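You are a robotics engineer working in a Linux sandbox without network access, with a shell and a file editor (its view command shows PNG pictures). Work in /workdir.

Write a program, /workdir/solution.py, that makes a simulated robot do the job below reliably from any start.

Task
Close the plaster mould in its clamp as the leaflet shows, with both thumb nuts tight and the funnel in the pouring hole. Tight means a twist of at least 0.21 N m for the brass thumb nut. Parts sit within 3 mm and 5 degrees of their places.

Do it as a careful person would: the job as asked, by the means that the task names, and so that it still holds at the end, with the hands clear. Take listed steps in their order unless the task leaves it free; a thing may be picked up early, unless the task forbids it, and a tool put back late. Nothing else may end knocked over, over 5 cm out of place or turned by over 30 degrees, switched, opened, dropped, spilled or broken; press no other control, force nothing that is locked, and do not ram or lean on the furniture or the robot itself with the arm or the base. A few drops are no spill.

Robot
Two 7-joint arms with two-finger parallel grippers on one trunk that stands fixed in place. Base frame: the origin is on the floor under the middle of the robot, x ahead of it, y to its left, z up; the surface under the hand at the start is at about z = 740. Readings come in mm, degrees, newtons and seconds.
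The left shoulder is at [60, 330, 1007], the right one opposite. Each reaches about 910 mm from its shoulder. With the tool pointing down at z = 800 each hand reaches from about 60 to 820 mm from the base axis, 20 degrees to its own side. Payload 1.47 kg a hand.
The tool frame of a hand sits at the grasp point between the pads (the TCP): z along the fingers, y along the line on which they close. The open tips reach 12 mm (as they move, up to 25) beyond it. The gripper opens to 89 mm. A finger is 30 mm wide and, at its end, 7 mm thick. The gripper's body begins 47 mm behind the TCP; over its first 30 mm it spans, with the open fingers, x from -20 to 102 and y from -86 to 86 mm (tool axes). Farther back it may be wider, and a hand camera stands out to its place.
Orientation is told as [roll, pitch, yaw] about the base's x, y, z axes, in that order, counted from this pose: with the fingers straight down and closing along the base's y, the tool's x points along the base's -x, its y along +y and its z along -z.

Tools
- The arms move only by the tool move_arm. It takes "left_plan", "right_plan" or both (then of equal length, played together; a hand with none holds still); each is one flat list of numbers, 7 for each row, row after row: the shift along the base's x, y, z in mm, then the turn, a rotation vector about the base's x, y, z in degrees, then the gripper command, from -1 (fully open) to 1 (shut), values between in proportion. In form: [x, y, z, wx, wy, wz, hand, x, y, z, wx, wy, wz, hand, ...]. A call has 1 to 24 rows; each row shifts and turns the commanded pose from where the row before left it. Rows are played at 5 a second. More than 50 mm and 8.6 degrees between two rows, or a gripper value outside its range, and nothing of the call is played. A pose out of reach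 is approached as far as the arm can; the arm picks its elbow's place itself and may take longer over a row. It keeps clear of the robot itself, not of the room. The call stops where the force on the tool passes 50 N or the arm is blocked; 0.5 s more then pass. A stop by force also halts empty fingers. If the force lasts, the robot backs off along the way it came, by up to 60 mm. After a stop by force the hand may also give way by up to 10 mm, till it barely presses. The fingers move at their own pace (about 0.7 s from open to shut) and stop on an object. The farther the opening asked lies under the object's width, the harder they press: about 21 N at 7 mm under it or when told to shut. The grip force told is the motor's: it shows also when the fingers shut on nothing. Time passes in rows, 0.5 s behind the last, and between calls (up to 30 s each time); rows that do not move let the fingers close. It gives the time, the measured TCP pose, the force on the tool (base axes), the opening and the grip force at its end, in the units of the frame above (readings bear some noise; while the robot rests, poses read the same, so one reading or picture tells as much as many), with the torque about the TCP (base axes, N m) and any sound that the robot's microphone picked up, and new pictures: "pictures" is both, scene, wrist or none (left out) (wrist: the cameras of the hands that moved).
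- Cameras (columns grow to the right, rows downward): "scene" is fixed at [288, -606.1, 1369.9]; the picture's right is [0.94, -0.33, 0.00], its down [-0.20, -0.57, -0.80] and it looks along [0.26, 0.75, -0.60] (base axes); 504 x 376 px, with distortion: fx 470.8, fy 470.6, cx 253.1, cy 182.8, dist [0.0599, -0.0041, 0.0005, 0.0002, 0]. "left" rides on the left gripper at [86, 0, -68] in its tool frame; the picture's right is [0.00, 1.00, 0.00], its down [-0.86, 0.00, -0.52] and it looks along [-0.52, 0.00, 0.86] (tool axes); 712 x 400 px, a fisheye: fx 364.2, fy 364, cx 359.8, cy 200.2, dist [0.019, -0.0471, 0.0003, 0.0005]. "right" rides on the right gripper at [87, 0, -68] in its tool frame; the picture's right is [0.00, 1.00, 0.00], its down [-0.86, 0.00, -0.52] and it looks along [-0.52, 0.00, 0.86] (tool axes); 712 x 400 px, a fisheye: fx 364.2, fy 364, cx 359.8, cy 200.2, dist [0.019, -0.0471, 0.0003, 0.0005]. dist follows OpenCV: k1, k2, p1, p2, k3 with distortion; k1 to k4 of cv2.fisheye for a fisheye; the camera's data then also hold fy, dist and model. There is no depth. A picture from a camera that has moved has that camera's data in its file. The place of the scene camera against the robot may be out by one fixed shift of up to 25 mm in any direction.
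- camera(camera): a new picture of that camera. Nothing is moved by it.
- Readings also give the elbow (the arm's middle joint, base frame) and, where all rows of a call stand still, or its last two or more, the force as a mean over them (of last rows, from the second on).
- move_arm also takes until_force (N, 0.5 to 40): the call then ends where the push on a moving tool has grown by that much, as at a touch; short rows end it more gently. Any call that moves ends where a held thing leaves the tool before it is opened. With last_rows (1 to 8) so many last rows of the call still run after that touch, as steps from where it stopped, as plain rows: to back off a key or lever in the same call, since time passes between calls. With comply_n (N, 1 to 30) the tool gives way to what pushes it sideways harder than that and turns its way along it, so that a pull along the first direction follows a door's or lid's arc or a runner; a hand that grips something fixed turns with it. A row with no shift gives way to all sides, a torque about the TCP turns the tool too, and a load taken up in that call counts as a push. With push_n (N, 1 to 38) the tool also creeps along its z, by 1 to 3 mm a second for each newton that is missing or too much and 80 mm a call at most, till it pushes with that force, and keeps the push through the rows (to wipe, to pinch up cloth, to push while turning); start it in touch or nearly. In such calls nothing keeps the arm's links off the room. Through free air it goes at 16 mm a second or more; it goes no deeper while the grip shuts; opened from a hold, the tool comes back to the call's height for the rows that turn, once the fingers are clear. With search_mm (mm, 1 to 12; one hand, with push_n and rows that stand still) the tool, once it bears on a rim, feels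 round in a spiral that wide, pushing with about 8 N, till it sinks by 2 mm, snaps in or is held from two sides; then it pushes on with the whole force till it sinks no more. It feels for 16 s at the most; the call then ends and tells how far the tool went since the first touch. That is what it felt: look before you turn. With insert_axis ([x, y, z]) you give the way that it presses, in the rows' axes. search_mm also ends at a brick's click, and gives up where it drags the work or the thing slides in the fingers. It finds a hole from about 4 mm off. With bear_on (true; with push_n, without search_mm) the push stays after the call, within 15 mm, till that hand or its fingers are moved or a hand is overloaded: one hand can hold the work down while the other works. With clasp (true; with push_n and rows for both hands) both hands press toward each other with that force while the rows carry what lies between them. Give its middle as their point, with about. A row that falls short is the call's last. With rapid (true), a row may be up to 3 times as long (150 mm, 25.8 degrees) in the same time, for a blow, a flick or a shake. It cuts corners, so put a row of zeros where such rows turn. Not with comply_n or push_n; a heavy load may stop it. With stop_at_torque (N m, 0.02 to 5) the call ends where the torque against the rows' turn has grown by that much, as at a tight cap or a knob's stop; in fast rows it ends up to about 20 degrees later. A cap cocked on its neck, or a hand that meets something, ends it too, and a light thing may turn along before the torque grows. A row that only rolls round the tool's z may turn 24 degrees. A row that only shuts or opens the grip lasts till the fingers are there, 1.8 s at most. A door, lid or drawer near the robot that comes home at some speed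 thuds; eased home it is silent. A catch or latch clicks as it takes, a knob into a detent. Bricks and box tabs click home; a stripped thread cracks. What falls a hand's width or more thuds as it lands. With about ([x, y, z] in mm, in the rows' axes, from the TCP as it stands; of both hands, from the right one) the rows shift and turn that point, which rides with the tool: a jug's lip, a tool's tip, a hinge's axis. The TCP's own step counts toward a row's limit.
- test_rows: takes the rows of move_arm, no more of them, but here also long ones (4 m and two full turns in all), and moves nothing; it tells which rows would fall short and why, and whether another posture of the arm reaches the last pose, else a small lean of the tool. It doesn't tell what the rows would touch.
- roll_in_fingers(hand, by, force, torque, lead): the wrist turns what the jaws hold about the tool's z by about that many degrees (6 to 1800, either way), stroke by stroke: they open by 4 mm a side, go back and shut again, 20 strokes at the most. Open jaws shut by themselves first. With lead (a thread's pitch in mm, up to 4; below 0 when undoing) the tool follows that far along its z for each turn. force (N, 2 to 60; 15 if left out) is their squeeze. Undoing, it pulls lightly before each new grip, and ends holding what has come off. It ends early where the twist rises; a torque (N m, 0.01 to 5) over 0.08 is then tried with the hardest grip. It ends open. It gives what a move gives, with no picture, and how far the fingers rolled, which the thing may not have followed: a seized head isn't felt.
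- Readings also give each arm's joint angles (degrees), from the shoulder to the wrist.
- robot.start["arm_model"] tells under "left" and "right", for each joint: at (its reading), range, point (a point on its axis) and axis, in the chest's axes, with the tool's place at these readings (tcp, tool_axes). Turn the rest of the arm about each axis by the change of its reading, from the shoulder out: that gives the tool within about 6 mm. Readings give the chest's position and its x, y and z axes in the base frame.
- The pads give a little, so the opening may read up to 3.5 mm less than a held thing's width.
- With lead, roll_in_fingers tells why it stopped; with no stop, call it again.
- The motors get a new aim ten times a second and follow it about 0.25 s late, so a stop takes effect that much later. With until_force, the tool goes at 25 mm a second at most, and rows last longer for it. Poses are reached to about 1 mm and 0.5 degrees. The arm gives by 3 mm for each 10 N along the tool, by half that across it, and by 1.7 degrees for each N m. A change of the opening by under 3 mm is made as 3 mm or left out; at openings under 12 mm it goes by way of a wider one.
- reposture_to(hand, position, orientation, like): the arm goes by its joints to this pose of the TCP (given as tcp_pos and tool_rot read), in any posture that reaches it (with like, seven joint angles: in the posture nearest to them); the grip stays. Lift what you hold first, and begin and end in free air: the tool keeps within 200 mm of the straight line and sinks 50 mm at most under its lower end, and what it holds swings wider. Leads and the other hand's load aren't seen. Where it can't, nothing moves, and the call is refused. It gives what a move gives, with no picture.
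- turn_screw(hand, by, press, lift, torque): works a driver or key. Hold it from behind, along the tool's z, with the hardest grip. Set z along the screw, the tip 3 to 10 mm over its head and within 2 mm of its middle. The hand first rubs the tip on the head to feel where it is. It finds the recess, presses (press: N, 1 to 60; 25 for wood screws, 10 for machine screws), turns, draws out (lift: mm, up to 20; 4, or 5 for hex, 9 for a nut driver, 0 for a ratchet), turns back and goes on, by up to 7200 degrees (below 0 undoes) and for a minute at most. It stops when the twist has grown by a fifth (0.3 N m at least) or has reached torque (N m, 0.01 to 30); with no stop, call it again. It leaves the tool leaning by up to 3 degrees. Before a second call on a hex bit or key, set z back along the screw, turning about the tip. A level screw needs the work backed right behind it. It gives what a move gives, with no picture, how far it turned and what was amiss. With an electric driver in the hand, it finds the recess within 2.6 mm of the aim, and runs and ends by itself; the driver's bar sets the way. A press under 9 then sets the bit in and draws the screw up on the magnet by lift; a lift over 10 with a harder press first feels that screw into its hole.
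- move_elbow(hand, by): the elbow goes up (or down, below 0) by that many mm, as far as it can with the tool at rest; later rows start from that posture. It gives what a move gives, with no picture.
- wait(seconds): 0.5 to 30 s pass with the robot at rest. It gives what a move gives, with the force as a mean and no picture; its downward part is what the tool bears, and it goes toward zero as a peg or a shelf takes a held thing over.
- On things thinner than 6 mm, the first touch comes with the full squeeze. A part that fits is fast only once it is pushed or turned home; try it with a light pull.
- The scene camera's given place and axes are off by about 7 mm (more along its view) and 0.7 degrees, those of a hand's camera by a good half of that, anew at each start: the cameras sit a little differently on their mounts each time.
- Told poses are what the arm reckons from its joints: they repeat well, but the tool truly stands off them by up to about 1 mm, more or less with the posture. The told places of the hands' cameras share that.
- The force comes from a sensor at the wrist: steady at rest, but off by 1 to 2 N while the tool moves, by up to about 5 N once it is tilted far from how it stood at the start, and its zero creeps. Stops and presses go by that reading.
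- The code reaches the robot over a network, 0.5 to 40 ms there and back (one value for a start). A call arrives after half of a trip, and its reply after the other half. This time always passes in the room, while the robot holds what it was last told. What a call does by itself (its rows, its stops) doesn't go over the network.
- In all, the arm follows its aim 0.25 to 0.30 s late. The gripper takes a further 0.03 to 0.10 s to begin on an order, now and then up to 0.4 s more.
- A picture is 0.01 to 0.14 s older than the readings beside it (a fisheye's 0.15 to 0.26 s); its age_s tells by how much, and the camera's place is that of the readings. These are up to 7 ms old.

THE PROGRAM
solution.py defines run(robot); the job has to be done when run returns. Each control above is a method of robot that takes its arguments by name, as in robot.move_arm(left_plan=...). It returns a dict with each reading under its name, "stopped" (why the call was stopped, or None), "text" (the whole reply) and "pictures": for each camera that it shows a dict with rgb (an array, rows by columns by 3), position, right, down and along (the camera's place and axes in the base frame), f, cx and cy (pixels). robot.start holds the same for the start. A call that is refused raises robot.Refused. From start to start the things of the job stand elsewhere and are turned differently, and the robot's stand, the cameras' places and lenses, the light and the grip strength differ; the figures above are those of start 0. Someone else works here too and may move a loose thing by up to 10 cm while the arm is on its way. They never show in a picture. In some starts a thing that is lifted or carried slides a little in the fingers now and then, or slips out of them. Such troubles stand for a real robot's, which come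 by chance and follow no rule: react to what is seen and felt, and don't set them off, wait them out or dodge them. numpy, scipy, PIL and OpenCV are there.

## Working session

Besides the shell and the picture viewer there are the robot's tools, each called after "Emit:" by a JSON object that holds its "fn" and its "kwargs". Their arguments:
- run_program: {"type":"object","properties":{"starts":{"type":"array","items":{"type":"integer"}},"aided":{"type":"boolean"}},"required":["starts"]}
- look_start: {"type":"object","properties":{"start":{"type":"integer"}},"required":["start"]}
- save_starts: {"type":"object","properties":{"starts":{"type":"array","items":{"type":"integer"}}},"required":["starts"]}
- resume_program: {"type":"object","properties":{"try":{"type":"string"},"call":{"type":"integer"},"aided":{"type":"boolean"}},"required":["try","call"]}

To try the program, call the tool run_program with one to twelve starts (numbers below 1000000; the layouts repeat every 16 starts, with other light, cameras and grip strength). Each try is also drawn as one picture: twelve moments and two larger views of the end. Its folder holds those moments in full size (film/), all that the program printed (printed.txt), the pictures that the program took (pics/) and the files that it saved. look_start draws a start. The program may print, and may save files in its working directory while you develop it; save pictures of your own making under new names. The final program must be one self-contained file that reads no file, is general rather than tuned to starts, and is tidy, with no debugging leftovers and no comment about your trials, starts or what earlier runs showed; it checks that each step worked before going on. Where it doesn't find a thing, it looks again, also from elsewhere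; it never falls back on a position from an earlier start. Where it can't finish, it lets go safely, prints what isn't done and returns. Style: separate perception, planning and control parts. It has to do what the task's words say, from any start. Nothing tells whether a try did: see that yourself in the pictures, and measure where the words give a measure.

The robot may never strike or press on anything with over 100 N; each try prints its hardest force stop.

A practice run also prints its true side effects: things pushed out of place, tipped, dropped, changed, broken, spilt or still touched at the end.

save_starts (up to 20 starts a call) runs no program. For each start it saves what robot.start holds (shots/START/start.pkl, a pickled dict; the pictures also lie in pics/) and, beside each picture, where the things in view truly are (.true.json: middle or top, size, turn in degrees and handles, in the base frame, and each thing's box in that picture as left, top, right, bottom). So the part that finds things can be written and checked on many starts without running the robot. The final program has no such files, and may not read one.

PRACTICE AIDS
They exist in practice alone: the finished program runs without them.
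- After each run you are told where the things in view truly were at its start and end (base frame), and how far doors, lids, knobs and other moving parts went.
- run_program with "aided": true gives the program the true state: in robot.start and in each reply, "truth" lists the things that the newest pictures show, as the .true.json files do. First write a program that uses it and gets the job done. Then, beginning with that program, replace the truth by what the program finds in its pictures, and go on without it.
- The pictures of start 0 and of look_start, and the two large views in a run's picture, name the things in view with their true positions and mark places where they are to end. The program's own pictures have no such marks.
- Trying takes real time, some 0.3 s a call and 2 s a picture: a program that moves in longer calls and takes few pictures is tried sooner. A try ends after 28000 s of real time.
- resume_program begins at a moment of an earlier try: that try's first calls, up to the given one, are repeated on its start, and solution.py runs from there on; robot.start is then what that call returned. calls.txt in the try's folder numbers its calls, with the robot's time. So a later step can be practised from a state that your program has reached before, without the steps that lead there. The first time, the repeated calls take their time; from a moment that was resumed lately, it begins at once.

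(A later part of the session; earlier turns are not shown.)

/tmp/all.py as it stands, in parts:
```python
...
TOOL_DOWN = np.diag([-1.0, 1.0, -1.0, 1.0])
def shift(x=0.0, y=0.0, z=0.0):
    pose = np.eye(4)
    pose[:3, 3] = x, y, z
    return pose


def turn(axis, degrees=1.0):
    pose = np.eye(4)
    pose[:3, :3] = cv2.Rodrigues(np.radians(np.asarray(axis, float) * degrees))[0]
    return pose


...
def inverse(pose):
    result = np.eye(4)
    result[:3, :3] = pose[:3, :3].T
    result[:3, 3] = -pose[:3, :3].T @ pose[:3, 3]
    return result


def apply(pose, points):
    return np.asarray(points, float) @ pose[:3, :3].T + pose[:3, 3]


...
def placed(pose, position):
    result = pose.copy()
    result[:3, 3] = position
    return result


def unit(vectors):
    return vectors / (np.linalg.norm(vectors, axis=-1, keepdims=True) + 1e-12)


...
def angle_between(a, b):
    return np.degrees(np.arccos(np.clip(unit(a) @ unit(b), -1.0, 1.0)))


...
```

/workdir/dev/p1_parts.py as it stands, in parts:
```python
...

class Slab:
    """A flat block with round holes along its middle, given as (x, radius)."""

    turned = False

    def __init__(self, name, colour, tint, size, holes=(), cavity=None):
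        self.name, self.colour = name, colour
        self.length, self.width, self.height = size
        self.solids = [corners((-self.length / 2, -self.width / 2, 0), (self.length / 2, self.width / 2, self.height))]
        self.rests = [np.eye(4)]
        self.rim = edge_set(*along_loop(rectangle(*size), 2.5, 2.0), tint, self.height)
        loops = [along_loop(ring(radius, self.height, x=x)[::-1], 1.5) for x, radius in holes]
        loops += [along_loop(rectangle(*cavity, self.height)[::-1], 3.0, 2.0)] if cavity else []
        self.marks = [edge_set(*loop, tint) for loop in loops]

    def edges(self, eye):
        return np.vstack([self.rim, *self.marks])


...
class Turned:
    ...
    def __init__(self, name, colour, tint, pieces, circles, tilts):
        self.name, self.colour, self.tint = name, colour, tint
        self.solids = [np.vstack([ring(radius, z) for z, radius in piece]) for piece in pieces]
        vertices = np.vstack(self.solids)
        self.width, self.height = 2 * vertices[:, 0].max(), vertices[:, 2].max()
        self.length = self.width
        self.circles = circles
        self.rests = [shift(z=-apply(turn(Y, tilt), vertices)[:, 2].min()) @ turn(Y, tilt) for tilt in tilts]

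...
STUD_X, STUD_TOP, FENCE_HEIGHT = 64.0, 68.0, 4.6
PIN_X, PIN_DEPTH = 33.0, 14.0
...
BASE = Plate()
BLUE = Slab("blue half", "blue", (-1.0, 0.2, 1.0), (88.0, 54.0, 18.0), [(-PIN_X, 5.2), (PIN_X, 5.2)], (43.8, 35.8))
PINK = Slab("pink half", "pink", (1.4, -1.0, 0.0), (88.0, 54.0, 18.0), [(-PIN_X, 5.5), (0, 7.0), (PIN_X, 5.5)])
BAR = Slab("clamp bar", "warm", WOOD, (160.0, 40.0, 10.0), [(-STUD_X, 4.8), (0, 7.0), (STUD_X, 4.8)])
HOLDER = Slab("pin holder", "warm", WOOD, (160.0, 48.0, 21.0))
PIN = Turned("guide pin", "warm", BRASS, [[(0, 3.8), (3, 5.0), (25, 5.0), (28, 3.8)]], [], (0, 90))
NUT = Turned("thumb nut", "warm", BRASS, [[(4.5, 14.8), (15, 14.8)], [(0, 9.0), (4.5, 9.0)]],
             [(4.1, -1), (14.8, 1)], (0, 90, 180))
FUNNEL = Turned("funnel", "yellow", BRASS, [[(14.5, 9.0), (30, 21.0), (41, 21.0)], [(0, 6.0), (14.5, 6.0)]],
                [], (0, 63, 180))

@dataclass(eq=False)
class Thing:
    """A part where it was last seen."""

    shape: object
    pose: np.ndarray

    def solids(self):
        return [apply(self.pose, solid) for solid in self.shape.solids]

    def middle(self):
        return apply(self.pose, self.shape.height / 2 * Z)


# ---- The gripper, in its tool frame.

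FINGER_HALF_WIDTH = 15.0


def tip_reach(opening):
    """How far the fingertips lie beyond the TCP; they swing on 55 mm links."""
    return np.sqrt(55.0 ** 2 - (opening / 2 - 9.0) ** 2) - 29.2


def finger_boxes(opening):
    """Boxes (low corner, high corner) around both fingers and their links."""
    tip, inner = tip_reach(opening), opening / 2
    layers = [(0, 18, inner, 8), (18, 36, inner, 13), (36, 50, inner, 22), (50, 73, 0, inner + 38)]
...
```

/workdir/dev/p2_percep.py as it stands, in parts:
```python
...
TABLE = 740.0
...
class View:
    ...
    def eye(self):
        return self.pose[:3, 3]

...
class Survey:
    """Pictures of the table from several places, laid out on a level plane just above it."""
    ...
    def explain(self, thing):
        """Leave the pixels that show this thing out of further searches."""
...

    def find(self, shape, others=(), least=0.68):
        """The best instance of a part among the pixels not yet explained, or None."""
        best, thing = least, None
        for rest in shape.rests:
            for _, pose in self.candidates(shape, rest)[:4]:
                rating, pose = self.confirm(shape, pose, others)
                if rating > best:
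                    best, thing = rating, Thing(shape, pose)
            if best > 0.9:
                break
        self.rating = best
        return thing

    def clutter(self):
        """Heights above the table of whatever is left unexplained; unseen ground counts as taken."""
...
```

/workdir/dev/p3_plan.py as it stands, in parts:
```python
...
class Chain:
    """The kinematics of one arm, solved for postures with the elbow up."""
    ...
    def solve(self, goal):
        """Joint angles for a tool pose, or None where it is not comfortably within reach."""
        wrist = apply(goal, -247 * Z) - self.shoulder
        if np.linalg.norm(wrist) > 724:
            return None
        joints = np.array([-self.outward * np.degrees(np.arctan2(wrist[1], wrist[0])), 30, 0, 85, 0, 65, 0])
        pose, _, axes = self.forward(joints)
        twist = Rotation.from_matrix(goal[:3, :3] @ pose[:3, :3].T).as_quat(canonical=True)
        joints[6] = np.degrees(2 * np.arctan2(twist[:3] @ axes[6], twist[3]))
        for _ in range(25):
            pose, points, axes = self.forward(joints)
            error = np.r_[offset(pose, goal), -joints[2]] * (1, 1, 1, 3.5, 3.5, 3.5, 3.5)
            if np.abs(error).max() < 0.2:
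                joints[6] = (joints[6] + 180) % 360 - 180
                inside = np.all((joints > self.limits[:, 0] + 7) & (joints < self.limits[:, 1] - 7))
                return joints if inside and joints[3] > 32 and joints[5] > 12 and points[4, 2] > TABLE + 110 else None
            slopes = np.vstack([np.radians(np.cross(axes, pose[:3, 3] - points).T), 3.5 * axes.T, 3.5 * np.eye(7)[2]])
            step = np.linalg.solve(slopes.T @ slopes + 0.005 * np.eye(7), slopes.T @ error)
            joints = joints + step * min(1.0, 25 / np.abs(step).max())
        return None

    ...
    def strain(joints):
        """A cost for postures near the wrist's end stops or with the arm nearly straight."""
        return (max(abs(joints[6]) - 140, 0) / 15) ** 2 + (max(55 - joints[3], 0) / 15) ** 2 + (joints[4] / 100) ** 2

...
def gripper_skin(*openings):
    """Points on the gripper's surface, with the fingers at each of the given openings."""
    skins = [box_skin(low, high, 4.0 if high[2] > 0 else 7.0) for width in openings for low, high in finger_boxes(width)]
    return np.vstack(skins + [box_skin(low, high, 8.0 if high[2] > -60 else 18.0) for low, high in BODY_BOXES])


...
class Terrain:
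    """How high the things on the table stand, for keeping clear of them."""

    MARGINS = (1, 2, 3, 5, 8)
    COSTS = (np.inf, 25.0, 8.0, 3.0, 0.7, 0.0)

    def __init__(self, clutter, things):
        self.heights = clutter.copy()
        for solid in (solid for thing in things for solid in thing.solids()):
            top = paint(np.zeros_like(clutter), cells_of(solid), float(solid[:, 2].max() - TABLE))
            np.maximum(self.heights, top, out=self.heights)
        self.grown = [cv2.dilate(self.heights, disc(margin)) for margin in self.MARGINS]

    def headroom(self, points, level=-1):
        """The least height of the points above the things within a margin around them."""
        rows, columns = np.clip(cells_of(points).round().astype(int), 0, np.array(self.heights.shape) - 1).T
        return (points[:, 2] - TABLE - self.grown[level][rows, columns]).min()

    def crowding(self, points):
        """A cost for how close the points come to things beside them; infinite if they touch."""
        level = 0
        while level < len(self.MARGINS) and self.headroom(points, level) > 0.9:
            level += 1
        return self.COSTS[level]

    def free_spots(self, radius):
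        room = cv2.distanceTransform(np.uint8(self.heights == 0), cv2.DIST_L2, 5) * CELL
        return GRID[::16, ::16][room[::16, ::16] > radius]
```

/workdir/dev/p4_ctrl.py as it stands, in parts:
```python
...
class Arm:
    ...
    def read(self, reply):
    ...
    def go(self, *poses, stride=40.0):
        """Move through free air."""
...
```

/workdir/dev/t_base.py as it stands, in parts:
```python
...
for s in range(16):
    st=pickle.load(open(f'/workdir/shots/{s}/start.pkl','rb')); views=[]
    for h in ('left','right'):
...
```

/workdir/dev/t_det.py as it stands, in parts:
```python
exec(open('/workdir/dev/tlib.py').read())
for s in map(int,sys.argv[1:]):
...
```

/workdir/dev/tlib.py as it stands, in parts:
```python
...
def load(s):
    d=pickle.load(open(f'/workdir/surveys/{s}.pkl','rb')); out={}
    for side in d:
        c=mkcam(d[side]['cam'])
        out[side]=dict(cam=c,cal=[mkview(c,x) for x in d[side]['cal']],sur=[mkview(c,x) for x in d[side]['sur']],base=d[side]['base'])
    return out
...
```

View /tmp/det0.png

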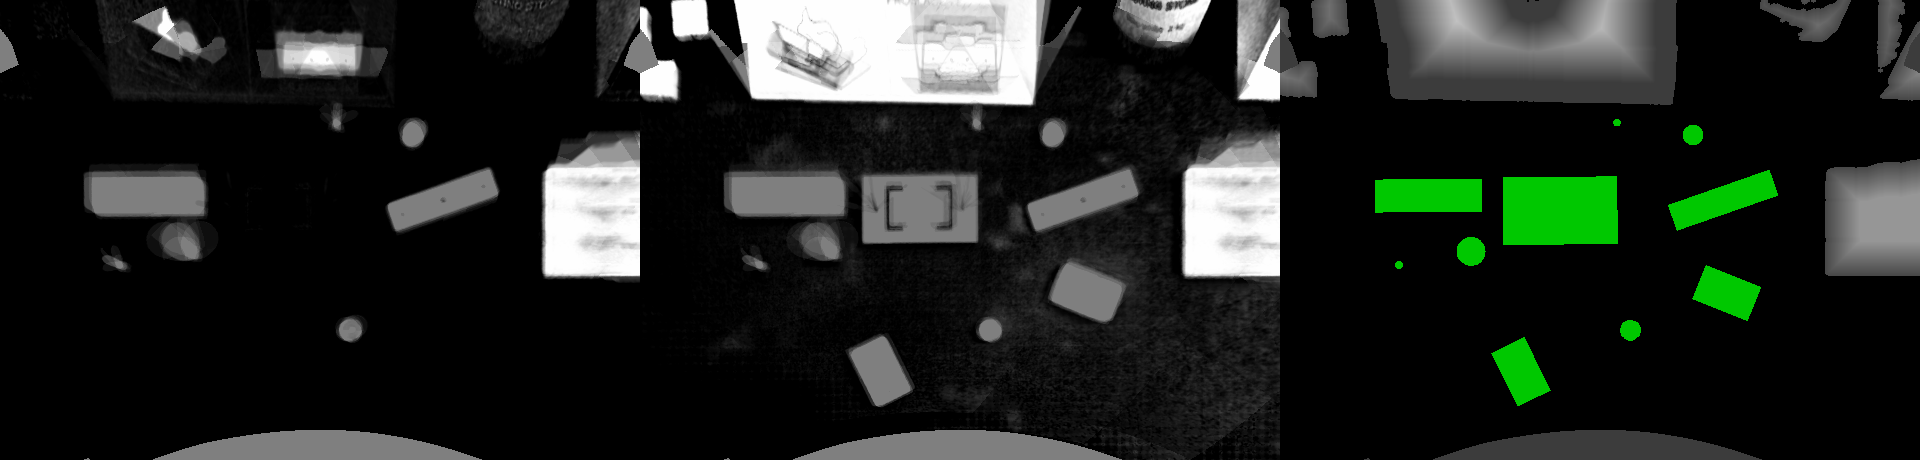

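```bash
cd /workdir/dev; python3 - <<'EOF'
import re
p=open('p1_parts.py').read()
p=p.replace('''@dataclass(eq=False)
class Thing:''','''@dataclass(eq=False)
class Slot:
    """Where a part belongs, in the frame of the clamp's base."""

    shape: object
    x: float
    z: float
    entry: float
    guide: object = BASE

    @property
    def pose(self):
        return shift(self.x, 0, self.z)


# The leaflet's steps. `entry` is the height over its seat at which a part engages, and `guide`
# is the part that it engages with.
STEPS = [[Slot(BLUE, 0, 12, FENCE_HEIGHT)],
         [Slot(PIN, x, 30 - PIN_DEPTH, PIN_DEPTH, BLUE) for x in (-PIN_X, PIN_X)],
         [Slot(PINK, 0, 30, PIN.height - PIN_DEPTH, BLUE)],
         [Slot(BAR, 0, 48, STUD_TOP - 48)],
         [Slot(NUT, x, 58, STUD_TOP - 58) for x in (-STUD_X, STUD_X)],
         [Slot(FUNNEL, 0, 43.5, 14.5, BAR)]]


@dataclass(eq=False)
class Thing:''')
open('p1_parts.py','w').write(p)
p=open('p2_percep.py').read()
p=p.replace("least=0.68","least=0.52")
p+='''

class Scene:
    """What is known of the table: the base, the parts fitted to it, loose parts and clutter."""

    def __init__(self):
        self.base = None
        self.fitted = {}
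        self.loose = []
        self.clutter = None

    def riders(self):
        return [Thing(slot.shape, self.base.pose @ pose) for slot, pose in self.fitted.items()]

    def things(self, without=None):
        return [thing for thing in (self.base, *self.riders(), *self.loose) if thing is not without]

    def seat(self, slot):
        """Where a part has to go, given how its guide really lies."""
        for other, pose in self.fitted.items():
            if other.shape is slot.guide:
                return self.base.pose @ pose @ inverse(other.pose) @ slot.pose
        return self.base.pose @ slot.pose

    def update(self, survey):
        """Take the loose parts and the clutter from a survey, with the base's pose known."""
        self.loose = []
        for thing in self.things():
            survey.explain(thing)
        wanted = [slot.shape for step in STEPS for slot in step if slot not in self.fitted] + [HOLDER]
        for shape in sorted(wanted, key=lambda shape: (shape.turned, shape is HOLDER, -shape.width)):
            thing = survey.find(shape, self.things())
            if thing:
                self.loose.append(thing)
                survey.explain(thing)
        self.clutter = survey.clutter()
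'''
open('p2_percep.py','w').write(p)
p=open('p3_plan.py').read()
p=p.rstrip('\n')+'''


# ---- Choosing how to take a part and where to put it

CARRY_HEIGHT = TABLE + STUD_TOP + 12
TRAVEL_HEIGHT = TABLE + 135
FINGER_ROOM = 11.0

# For each part: the height on its axis at which it is pinched, and how much lower the fingertips go.
PINCHES = {BLUE: (12, 8.5), PINK: (12, 8), BAR: (6, 4), PIN: (22, 5), NUT: (10, 6.5), FUNNEL: (35, 9)}


@dataclass
class Move:
    """One pick and place. `grip` is the tool in the part's frame; without a slot, the goal is on the table."""

    side: str
    thing: Thing
    pick: np.ndarray
    grip: np.ndarray
    goal: np.ndarray
    slot: object
    cost: float


def equivalents(shape, pose):
    """Poses that look the same as the given one and keep the part's y axis level."""
    lying = abs(pose[2, 2]) < 0.99
    poses = [pose @ turn(Z, spin) for spin in range(0, 360, 15 if shape.turned and not lying else 180)]
    if shape is PIN and lying:
        poses += [other @ shift(z=PIN.height) @ turn(Y, 180) for other in poses]
    return poses


def pinch_pose(shape, pose, pitch, slide, roll):
    """The tool's pose for a grip across the part's y axis, and the tool in the part's frame once it is shut."""
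    height, depth = PINCHES[shape]
    pinch = apply(pose, (slide, 0, height))
    depth = min(depth, pinch[2] - min(apply(pose, solid)[:, 2].min() for solid in shape.solids) - 1.6)
    if slide and shape is BLUE:
        depth -= 3.0
    across = unit(pose[:3, 1] * (1, 1, 0))
    frame = placed(np.eye(4), pinch)
    frame[:3, :3] = np.array([np.cross(across, Z), across, Z]).T
    tool = turn(Y, pitch) @ TOOL_DOWN
    side = 1 if pitch > 0 else -1
    corner = apply(tool, (-side * FINGER_HALF_WIDTH, 0, tip_reach(shape.width)))
    slope = np.tan(np.radians(max(abs(pitch), 0.01)))
    chord = min(depth / slope, 2 * FINGER_HALF_WIDTH / np.hypot(1, slope)) - depth * slope
    lift = (shape.width / 2 + FINGER_ROOM) * np.sin(np.radians(abs(roll)))
    tool = placed(tool, np.array([side * chord / 2, 0, lift - depth]) - corner)
    return frame @ turn(X, roll) @ tool, inverse(pose) @ frame @ tool


def tilt_of(tool):
    return angle_between(tool[:3, 2], -Z)


def raised(tool, skin, height):
    """The tool's pose lifted until the given points on it are at least at that height."""
    return shift(z=max(0.0, height - apply(tool, skin)[:, 2].min())) @ tool


class Planner:
    """Chooses the arm, the grip and the goal for the next move."""

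    STAGING_COST = 14.0
    PITCHES = (0, 10, -10, 20, -20, 30, -30, 45, -45, 56, -56, 62, -62)

    def __init__(self, chains, scene):
        self.chains, self.scene = chains, scene

    def terrain(self, without=None):
        return Terrain(self.scene.clutter, self.scene.things(without))

    def pose_cost(self, side, tool, skin, terrain, rise):
        """The cost of coming straight down to a tool pose from `rise` mm above it."""
        chain = self.chains[side]
        reach = chain.outward * tool[1, 3]
        if reach < -170:
            return np.inf
        cost = terrain.crowding(apply(tool, skin))
        for pose in (shift(z=rise) @ tool, tool):
            joints = chain.solve(pose) if cost < np.inf else None
            if joints is None:
                return np.inf
        return cost + chain.strain(joints) + tilt_of(tool) / 7 + max(0.0, -reach) / 100

    def grips(self, thing):
        """Ways to take a thing, each with its least cost, the cheapest first."""
        shape = thing.shape
        slides, rolls = ((0,), (0,)) if shape.turned else ((0, 18, -18), (0, 4, -4))
        options = [(abs(pitch) / 7 + abs(slide) / 6 + abs(roll) / 2, *pinch_pose(shape, pose, pitch, slide, roll))
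                   for pose in equivalents(shape, thing.pose)
                   for pitch, slide, roll in itertools.product(self.PITCHES, slides, rolls)]
        return sorted(options, key=lambda option: option[0])

    def best_move(self, thing, goals, bound):
        """The cheapest move of a thing to one of the goals, given as (pose, slot, cost), or None."""
        shape, terrain = thing.shape, self.terrain(thing)
        skin = gripper_skin(shape.width, shape.width + FINGER_ROOM)
        best, places = None, {}

        def place(side, grip):
            options = [(np.inf, None, None)]
            for pose, slot, cost in goals:
                if slot and shape is NUT and tilt_of(grip) > 1:
                    continue
                for goal in equivalents(shape, pose):
                    if cost < min(option[0] for option in options):
                        rise = max(CARRY_HEIGHT - goal[2, 3], 20)
                        options.append((cost + self.pose_cost(side, goal @ grip, skin, terrain, rise), goal, slot))
            return min(options, key=lambda option: option[0])

        for least, pick, grip in self.grips(thing):
            for side in self.chains:
                if least >= bound:
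                    return best
                key = side, tuple(grip.round(2).ravel() + 0.0)
                if key in places and least + places[key][0] >= bound:
                    continue
                cost = least - tilt_of(pick) / 7 + self.pose_cost(side, pick, skin, terrain, CARRY_HEIGHT - TABLE)
                if cost < bound:
                    if key not in places:
                        places[key] = place(side, grip)
                    if cost + places[key][0] < bound:
                        bound = cost + places[key][0]
                        best = Move(side, thing, pick, grip, *places[key][1:], bound)
        return best

    def stages(self, thing):
        """Free places on the table for setting a thing down where both arms reach it."""
        shape = thing.shape
        spots = self.terrain(thing).free_spots(shape.length / 2 + 32)
        farthest = np.max([np.linalg.norm(spots - chain.shoulder[:2], axis=1) for chain in self.chains.values()], axis=0)
        costs = np.abs(farthest - 590) / 30 + np.abs(spots[:, 1]) / 100 + 100 * (spots[:, 0] < 350)
        chosen = []
        for k in np.argsort(costs):
            if len(chosen) < 4 and all(np.linalg.norm(spots[k] - spots[other]) > 60 for other in chosen):
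                chosen.append(k)
        poses = [(turn(Z, yaw), 0) for yaw in ((0,) if shape.turned else (0, 45, 90, 135))]
        if thing.pose[2, 2] < -0.5:
            poses += [(turn(Z, yaw) @ lying(shape, 90), 5) for yaw in range(0, 360, 30)]
        return [(shift(*spots[k], TABLE) @ pose, None, self.STAGING_COST + costs[k] + extra)
                for k in chosen for pose, extra in poses]

    def next_move(self, slots):
        """The best move toward filling one of the slots: straight there, or else to a better place on the table."""
        things = [thing for thing in self.scene.loose if thing.shape is slots[0].shape]
        seats = [(self.scene.seat(slot), slot, 0.0) for slot in slots]
        best = None
        for thing in things:
            best = self.best_move(thing, seats, best.cost if best else 60.0) or best
        for thing in things:
            if not best or best.cost > self.STAGING_COST:
                best = self.best_move(thing, self.stages(thing), best.cost if best else 90.0) or best
        return best
'''
open('p3_plan.py','w').write(p)
p=open('p1_parts.py').read()
p=p.replace('''        self.rests = [shift(z=-apply(turn(Y, tilt), vertices)[:, 2].min()) @ turn(Y, tilt) for tilt in tilts]''','''        self.rests = [lying(self, tilt) for tilt in tilts]''')
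p=p.replace('''class Slab:''','''def lying(shape, tilt):
    """The pose of a part that is tilted about its y axis and touches the ground."""
    return shift(z=-apply(turn(Y, tilt), np.vstack(shape.solids))[:, 2].min()) @ turn(Y, tilt)


class Slab:''')
open('p1_parts.py','w').write(p)
p=open('p3_plan.py').read()
p=p.replace('''    lying = abs(pose[2, 2]) < 0.99
    poses = [pose @ turn(Z, spin) for spin in range(0, 360, 15 if shape.turned and not lying else 180)]
    if shape is PIN and lying:''','''    tilted = abs(pose[2, 2]) < 0.99
    poses = [pose @ turn(Z, spin) for spin in range(0, 360, 15 if shape.turned and not tilted else 180)]
    if shape is PIN and tilted:''')
open('p3_plan.py','w').write(p)
EOF
cat > t_scene.py <<'EOF'
exec(open('/workdir/dev/tlib.py').read())
NAMES={s.name:s for s in (BASE,BLUE,PINK,BAR,HOLDER,PIN,NUT,FUNNEL)}
for s in map(int,sys.argv[1:]):
    d=load(s); views=[v for side in d for v in d[side]['sur']+d[side]['cal'][:1]]
    sc=Scene(); sc.base=Thing(BASE,d['right']['base']); sc.update(Survey(views))
    pickle.dump((sc.base.pose,[(t.shape.name,t.pose) for t in sc.loose],sc.clutter),open(f'/workdir/surveys/scene{s}.pkl','wb'))
EOF
cat > t_plan.py <<'EOF'
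exec(open('/workdir/dev/tlib.py').read())
NAMES={s.name:s for s in (BASE,BLUE,PINK,BAR,HOLDER,PIN,NUT,FUNNEL)}
for s in map(int,sys.argv[1:]):
    st=pickle.load(open(f'/workdir/shots/{s}/start.pkl','rb'))
    b,l,c=pickle.load(open(f'/workdir/surveys/scene{s}.pkl','rb'))
    sc=Scene(); sc.base=Thing(BASE,b); sc.loose=[Thing(NAMES[n],p) for n,p in l]; sc.clutter=c
    pl=Planner({k:Chain(st,k) for k in ('left','right')},sc); line=f'{s}:'; t0=time.time()
    for step in STEPS:
        for n in range(6):
            slots=[x for x in step if x not in sc.fitted]
            if not slots: break
            m=pl.next_move(slots)
            if m is None:
                line+=f' {slots[0].shape.name} FAIL |'
                for x in slots: sc.fitted[x]=x.pose
                break
            line+=f' {m.thing.shape.name.replace(" half","").split()[-1]} {m.side[0]} c{m.cost:.0f}'+(f' t{tilt_of(m.pick):.0f}/{tilt_of(m.goal@m.grip):.0f}' if tilt_of(m.pick)>1 else '')+('' if m.slot else f' STAGE{m.goal[:2,3].round()}')+' |'
            if m.slot: sc.loose.remove(m.thing); sc.fitted[m.slot]=m.slot.pose
            else: m.thing.pose=m.goal
    print(line,f'{time.time()-t0:.0f}s')
EOF
(python3 t_scene.py 0 1 2 3 4 5 6 & python3 t_scene.py 7 8 9 10 11 12 13; wait); (python3 t_plan.py 0 1 2 3 4 5 6 >/tmp/a.txt & python3 t_plan.py 7 8 9 10 11 12 13 > /tmp/b.txt; wait); cat /tmp/a.txt /tmp/b.txt
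```

```text
0: blue l c1 | pin l c1 | pin r c5 t10/10 | pink r c1 | bar r c1 | nut r c1 | nut l c1 | funnel l c0 | 2s
1: blue l c1 | pin l c4 t10/10 | pin l c6 t20/20 | pink r c0 | bar r c3 t4/0 | nut l c1 | nut r c1 | funnel l c0 | 2s
2: blue l c1 | pin r c0 | pin l c1 | pink r c0 | bar r c0 | nut r c1 | nut l c18 t10/10 STAGE[504.  48.] | nut r c1 | funnel r c0 | 4s
3: blue r c1 | pin r c4 t10/10 | guide pin FAIL | pink r c0 | bar r c0 | nut l c1 | nut r c1 | funnel r c0 | 2s
4: blue l c3 t4/0 | pin l c1 | pin l c2 | pink r c0 | bar r c0 | nut r c1 | nut l c2 | funnel l c1 | 2s
5: blue l c2 t4/0 | pin l c0 | pin r c4 t10/10 | pink r c0 | bar r c0 | nut l c1 | nut l c18 t10/10 STAGE[480.  72.] | nut r c1 | funnel l c9 t10/53 | 5s
6: blue l c2 t4/0 | pin l c0 | pin l c1 | pink r c0 | bar r c0 | nut l c1 | nut r c1 | funnel l c0 | 1s
7: blue l c1 | pin l c1 | pin l c1 | pink r c0 | bar l c0 | nut l c1 | nut l c1 | funnel l c0 | 1s
8: blue l c2 t4/0 | pin l c1 | pin l c7 t20/20 | pink r c0 | bar r c0 | nut l c1 | nut r c4 | funnel l c0 | 2s
9: blue r c2 t4/0 | pin l c1 | pin l c1 | pink r c0 | bar r c0 | nut l c1 | nut l c2 | funnel r c0 | 2s
10: blue l c2 t4/0 | pin l c1 | pin l c1 | pink l c0 | bar r c0 | nut l c1 | nut r c1 | funnel l c0 | 2s
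11: blue l c2 | pin l c1 | pin l c1 | pink r c0 | bar r c0 | nut r c1 | nut r c1 | funnel r c0 | 1s
12: blue l c1 | pin l c0 | pin l c1 | pink r c0 | bar r c0 | nut r c1 | nut l c1 | funnel l c0 | 2s
13: blue r c14 t30/30 | pin r c1 | pin l c5 t10/10 | pink r c0 | bar r c0 | nut l c1 | nut r c1 | funnel r c0 | 2s
```

```bash
cd /workdir/dev; sed -i 's/COSTS = (np.inf, 25.0, 8.0, 3.0, 0.7, 0.0)/COSTS = (np.inf, 20.0, 6.0, 1.5, 0.4, 0.0)/; s|abs(slide) / 6 + abs(roll) / 2|abs(slide) / 5 + abs(roll)|' p3_plan.py
cat > t_dbg.py <<'EOF'
exec(open('/workdir/dev/tlib.py').read())
NAMES={s.name:s for s in (BASE,BLUE,PINK,BAR,HOLDER,PIN,NUT,FUNNEL)}
s=3
st=pickle.load(open(f'/workdir/shots/{s}/start.pkl','rb'))
b,l,c=pickle.load(open(f'/workdir/surveys/scene{s}.pkl','rb'))
sc=Scene(); sc.base=Thing(BASE,b); sc.loose=[Thing(NAMES[n],p) for n,p in l]; sc.clutter=c
pl=Planner({k:Chain(st,k) for k in ('left','right')},sc)
th=[t for t in sc.loose if t.shape is PIN and t.pose[2,2]<.5][0]; print(th.pose)
ter=pl.terrain(th); skin=gripper_skin(10,21)
stages=pl.stages(th); print([ (g[0][:2,3],g[2]) for g in stages])
for least,pick,grip in pl.grips(th):
    if tilt_of(pick)<25: continue
    pts=apply(pick,skin)
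    pc=min(pl.pose_cost('left',g@grip,skin,ter,80) for g in equivalents(PIN,stages[0][0]))
    print('%.0f'%tilt_of(pick),pick[:3,2],'camz %.2f'%pick[2,0],'low %.1f'%(pts[:,2].min()-740),'crowd',ter.crowding(pts),'ik',pl.chains['left'].solve(pick) is not None,'place tilt %.0f'%tilt_of(grip),'low %.1f'%apply(grip,skin)[:,2].min(),pc)
EOF
python3 t_dbg.py
```

```text
[[ -0.    -0.29  -0.96 647.01]
 [  0.    -0.96   0.29 255.99]
 [ -1.     0.     0.   745.  ]
 [  0.     0.     0.     1.  ]]
[(array([480., -72.]), np.float64(15.005868632415229)), (array([480.,  72.]), np.float64(15.00872252619833)), (array([432., 120.]), np.float64(15.405759550661571)), (array([384., 168.]), np.float64(15.81709793616692))]
30 [ 0.48 -0.14 -0.87] camz 0.50 low 1.5 crowd inf ik False place tilt 60 low -42.8 inf
30 [-0.48  0.14 -0.87] camz -0.50 low 1.5 crowd inf ik True place tilt 120 low -172.4 inf
30 [-0.48  0.14 -0.87] camz 0.50 low 1.5 crowd inf ik False place tilt 120 low -172.4 inf
30 [ 0.48 -0.14 -0.87] camz -0.50 low 1.5 crowd inf ik False place tilt 60 low -2.1 inf
30 [ 0.48 -0.14 -0.87] camz 0.50 low 1.5 crowd 0.0 ik False place tilt 120 low -172.4 inf
30 [-0.48  0.14 -0.87] camz -0.50 low 1.5 crowd 1.5 ik True place tilt 60 low -2.1 inf
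30 [-0.48  0.14 -0.87] camz 0.50 low 1.5 crowd 1.5 ik False place tilt 60 low -42.8 inf
30 [ 0.48 -0.14 -0.87] camz -0.50 low 1.5 crowd 0.0 ik False place tilt 120 low -172.4 inf
45 [ 0.68 -0.2  -0.71] camz 0.71 low 1.5 crowd inf ik False place tilt 45 low -10.8 inf
45 [-0.68  0.2  -0.71] camz -0.71 low -10.0 crowd inf ik False place tilt 135 low -229.5 inf
45 [-0.68  0.2  -0.71] camz 0.71 low 1.5 crowd inf ik False place tilt 135 low -229.5 inf
45 [ 0.68 -0.2  -0.71] camz -0.71 low -10.0 crowd inf ik False place tilt 45 low 0.7 inf
45 [ 0.68 -0.2  -0.71] camz 0.71 low 1.5 crowd 0.4 ik False place tilt 135 low -229.5 inf
45 [-0.68  0.2  -0.71] camz -0.71 low -10.0 crowd inf ik False place tilt 45 low 0.7 inf
45 [-0.68  0.2  -0.71] camz 0.71 low 1.5 crowd 0.4 ik False place tilt 45 low -10.8 inf
45 [ 0.68 -0.2  -0.71] camz -0.71 low -10.0 crowd inf ik False place tilt 135 low -229.5 inf
56 [ 0.79 -0.24 -0.56] camz 0.83 low 1.5 crowd inf ik False place tilt 34 low 3.7 5.6706569665923725
56 [-0.79  0.24 -0.56] camz -0.83 low -31.6 crowd inf ik False place tilt 146 low -260.7 inf
56 [-0.79  0.24 -0.56] camz 0.83 low 1.5 crowd inf ik False place tilt 146 low -260.7 inf
56 [ 0.79 -0.24 -0.56] camz -0.83 low -31.6 crowd inf ik False place tilt 34 low 3.7 5.57723282954761
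56 [ 0.79 -0.24 -0.56] camz 0.83 low 1.5 crowd inf ik False place tilt 146 low -260.7 inf
56 [-0.79  0.24 -0.56] camz -0.83 low -31.6 crowd inf ik False place tilt 34 low 3.7 5.57723282954761
56 [-0.79  0.24 -0.56] camz 0.83 low 1.5 crowd 0.0 ik False place tilt 34 low 3.7 5.670656966592372
56 [ 0.79 -0.24 -0.56] camz -0.83 low -31.6 crowd inf ik False place tilt 146 low -260.7 inf
62 [ 0.85 -0.26 -0.47] camz 0.88 low -1.2 crowd inf ik False place tilt 28 low 5.5 4.6891385892077135
62 [-0.85  0.26 -0.47] camz -0.88 low -42.9 crowd inf ik False place tilt 152 low -273.2 inf
62 [-0.85  0.26 -0.47] camz 0.88 low -1.2 crowd inf ik False place tilt 152 low -273.2 inf
62 [ 0.85 -0.26 -0.47] camz -0.88 low -42.9 crowd inf ik False place tilt 28 low 5.5 4.67463660235239
62 [ 0.85 -0.26 -0.47] camz 0.88 low -1.2 crowd inf ik False place tilt 152 low -273.2 inf
62 [-0.85  0.26 -0.47] camz -0.88 low -42.9 crowd inf ik False place tilt 28 low 5.5 4.674636602352388
62 [-0.85  0.26 -0.47] camz 0.88 low -1.2 crowd inf ik False place tilt 28 low 5.5 4.6891385892077135
62 [ 0.85 -0.26 -0.47] camz -0.88 low -42.9 crowd inf ik False place tilt 152 low -273.2 inf
```

```bash
cd /workdir/dev; python3 - <<'EOF'
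p=open('p3_plan.py').read()
i=p.index('class Planner:')
p=p[:i]+'''class Planner:
    """Finds the arm, the grip and the goal for moving one thing."""

    STAGING_COST = 14.0
    PITCHES = (0, 10, -10, 20, -20, 30, -30, 45, -45, 56, -56)

    def __init__(self, chains, scene, thing):
        self.chains, self.thing, self.shape = chains, thing, thing.shape
        self.terrain = Terrain(scene.clutter, scene.things(thing))
        self.skin = gripper_skin(self.shape.width, self.shape.width + FINGER_ROOM)

    def pose_cost(self, side, tool, rise):
        """The cost of coming straight down to a tool pose from `rise` mm above it."""
        chain = self.chains[side]
        outward = chain.outward * tool[1, 3]
        if outward < -170:
            return np.inf
        cost = self.terrain.crowding(apply(tool, self.skin))
        for pose in (shift(z=rise) @ tool, tool):
            joints = chain.solve(pose) if cost < np.inf else None
            if joints is None:
                return np.inf
        return cost + chain.strain(joints) + max(0.0, -outward) / 100

    def grips(self, pose):
        """Ways to take the thing, each with its least cost, the cheapest first."""
        slides, rolls = ((0,), (0,)) if self.shape.turned else ((0, 18, -18), (0, 4, -4))
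        options = [(abs(pitch) / 7 + abs(slide) / 5 + abs(roll), *pinch_pose(self.shape, same, pitch, slide, roll))
                   for same in equivalents(self.shape, pose)
                   for pitch, slide, roll in itertools.product(self.PITCHES, slides, rolls)]
        return sorted(options, key=lambda option: option[0])

    def best_goal(self, side, grip, goals):
        """Cost, pose and slot of the cheapest goal for a part held in a certain way."""
        best = np.inf, None, None
        for pose, slot, cost in goals:
            if slot and self.shape is NUT and tilt_of(grip) > 1:
                continue
            for goal in equivalents(self.shape, pose):
                least = cost + tilt_of(goal @ grip) / 7
                if least < best[0]:
                    total = least + self.pose_cost(side, goal @ grip, max(CARRY_HEIGHT - goal[2, 3], 20))
                    best = (total, goal, slot) if total < best[0] else best
        return best

    def best_move(self, pose, goals, bound):
        """The cheapest move from a pose to one of the goals, given as (pose, slot, cost), or None."""
        best, places = None, {}
        floor = min((cost for _, _, cost in goals), default=np.inf)
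        for least, pick, grip in self.grips(pose):
            for side in self.chains:
                key = side, tuple(grip.round(2).ravel() + 0.0)
                if least + (places[key][0] if key in places else floor) >= bound:
                    continue
                cost = least + self.pose_cost(side, pick, CARRY_HEIGHT - TABLE)
                if cost + floor < bound and key not in places:
                    places[key] = self.best_goal(side, grip, goals)
                if key in places and cost + places[key][0] < bound:
                    bound = cost + places[key][0]
                    best = Move(side, self.thing, pick, grip, *places[key][1:], bound)
        return best

    def stages(self, tilt, yaws):
        """Goals on free parts of the table that both arms reach."""
        spots = self.terrain.free_spots(self.shape.length / 2 + 32)
        spots = spots[spots[:, 0] > 350]
        farthest = np.max([np.linalg.norm(spots - chain.shoulder[:2], axis=1) for chain in self.chains.values()], axis=0)
        costs = np.abs(farthest - 610) / 40 + np.abs(spots[:, 1]) / 100
        chosen = []
        for k in np.argsort(costs):
            if len(chosen) < 6 and all(np.linalg.norm(spots[k] - spots[other]) > 70 for other in chosen):
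                chosen.append(k)
        return [(shift(*spots[k], TABLE) @ turn(Z, yaw) @ lying(self.shape, tilt), None, self.STAGING_COST + costs[k])
                for k in chosen for yaw in yaws]

    def next_move(self, seats, bound):
        """A move straight to one of the seats, or else one that brings the thing nearer to that."""
        pose = self.thing.pose
        upright = self.stages(0, (0,) if self.shape.turned else (0, 45, 90, 135))
        move = self.best_move(pose, seats + upright, bound)
        if move or pose[2, 2] > 0.99:
            return move
        goals = []
        for goal, _, _ in self.stages(90, range(0, 360, 30)):
            onward = self.best_move(goal, upright, min([cost for _, _, cost in goals] + [60]) + 3)
            goals += [(goal, None, onward.cost)] if onward else []
        return self.best_move(pose, goals, bound) or self.best_move(pose, self.stages(180, (0,)), bound)


def plan_step(chains, scene, slots):
    """The best next move toward filling one of the slots, or None."""
    seats = [(scene.seat(slot), slot, 0.0) for slot in slots]
    best = None
    for thing in scene.loose:
        if thing.shape is slots[0].shape:
            best = Planner(chains, scene, thing).next_move(seats, best.cost if best else 100.0) or best
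    return best
'''
p=p.replace('''                return joints if inside and joints[3] > 32 and joints[5] > 12 and points[4, 2] > TABLE + 110 else None''','''                free = points[4, 2] > TABLE + 110 and np.hypot(*points[4, :2]) > 300
                return joints if inside and free and joints[3] > 32 and joints[5] > 12 else None''')
open('p3_plan.py','w').write(p)
t=open('t_plan.py').read()
t=t.replace("pl=Planner({k:Chain(st,k) for k in ('left','right')},sc)","ch={k:Chain(st,k) for k in ('left','right')}").replace("pl.next_move(slots)","plan_step(ch,sc,slots)")
t=t.replace("f' STAGE{m.goal[:2,3].round()}'","f' STAGE{m.goal[:2,3].round()} up{m.goal[2,2]:.1f}'+(str(ch[m.side].solve(m.pick).round())+str(ch[m.side].solve(m.goal@m.grip).round()) if tilt_of(m.pick)>25 else '')")
open('t_plan.py','w').write(t)
EOF
(python3 t_plan.py 0 1 2 3 4 5 6 >/tmp/a.txt & python3 t_plan.py 7 8 9 10 11 12 13 > /tmp/b.txt; wait); cat /tmp/a.txt /tmp/b.txt
```

```text
0: blue l c0 | pin l c0 | pin r c5 t10/10 | pink r c1 | bar r c1 | nut r c0 | nut l c1 | funnel l c0 | 2s
1: blue l c0 | pin l c3 t10/10 | pin l c5 t10/10 | pink r c0 | bar l c4 t10/10 | nut l c0 | nut r c1 | funnel l c0 | 2s
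2: blue l c1 | pin r c0 | pin l c1 | pink r c0 | bar r c0 | nut r c0 | nut l c18 t10/10 STAGE[528.  48.] up1.0 | nut r c1 | funnel r c0 | 2s
3: blue r c0 | pin r c3 t10/10 | pin l c28 STAGE[672.   0.] up0.0 | pin l c28 t56/34 STAGE[528.  72.] up1.0[  12.   54.    0.   81.   72.   59. -127.][22. 59.  0. 60. 12. 93. 19.] | pin l c1 | pink r c0 | bar r c0 | nut l c0 | nut r c0 | funnel r c0 | 98s
4: blue l c3 | pin l c1 | pin l c1 | pink r c0 | bar r c0 | nut r c0 | nut l c2 | funnel l c1 | 2s
5: blue l c2 | pin l c0 | pin r c4 t10/10 | pink r c0 | bar r c0 | nut l c0 | nut l c18 t10/10 STAGE[504.  96.] up1.0 | nut r c1 | funnel l c9 t10/53 | 4s
6: blue l c2 | pin l c0 | pin l c0 | pink r c0 | bar r c0 | nut l c0 | nut r c0 | funnel l c0 | 1s
7: blue l c1 | pin l c0 | pin l c1 | pink r c0 | bar l c0 | nut l c0 | nut l c1 | funnel l c0 | 1s
8: blue l c2 | pin l c1 | pin l c5 t10/10 | pink r c0 | bar r c0 | nut l c0 | nut r c2 | funnel l c0 | 2s
9: blue r c2 | pin l c1 | pin l c1 | pink r c0 | bar r c0 | nut l c0 | nut l c2 | funnel r c0 | 2s
10: blue l c2 | pin l c0 | pin l c1 | pink l c0 | bar r c0 | nut l c0 | nut r c0 | funnel l c0 | 2s
11: blue l c2 | pin l c1 | pin l c1 | pink r c0 | bar r c0 | nut r c0 | nut r c0 | funnel r c0 | 1s
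12: blue l c0 | pin l c0 | pin l c0 | pink r c0 | bar r c0 | nut r c0 | nut l c0 | funnel l c0 | 2s
13: blue r c14 t30/30 | pin r c1 | pin l c4 t10/10 | pink r c0 | bar r c0 | nut l c1 | nut r c1 | funnel r c0 | 2s
```

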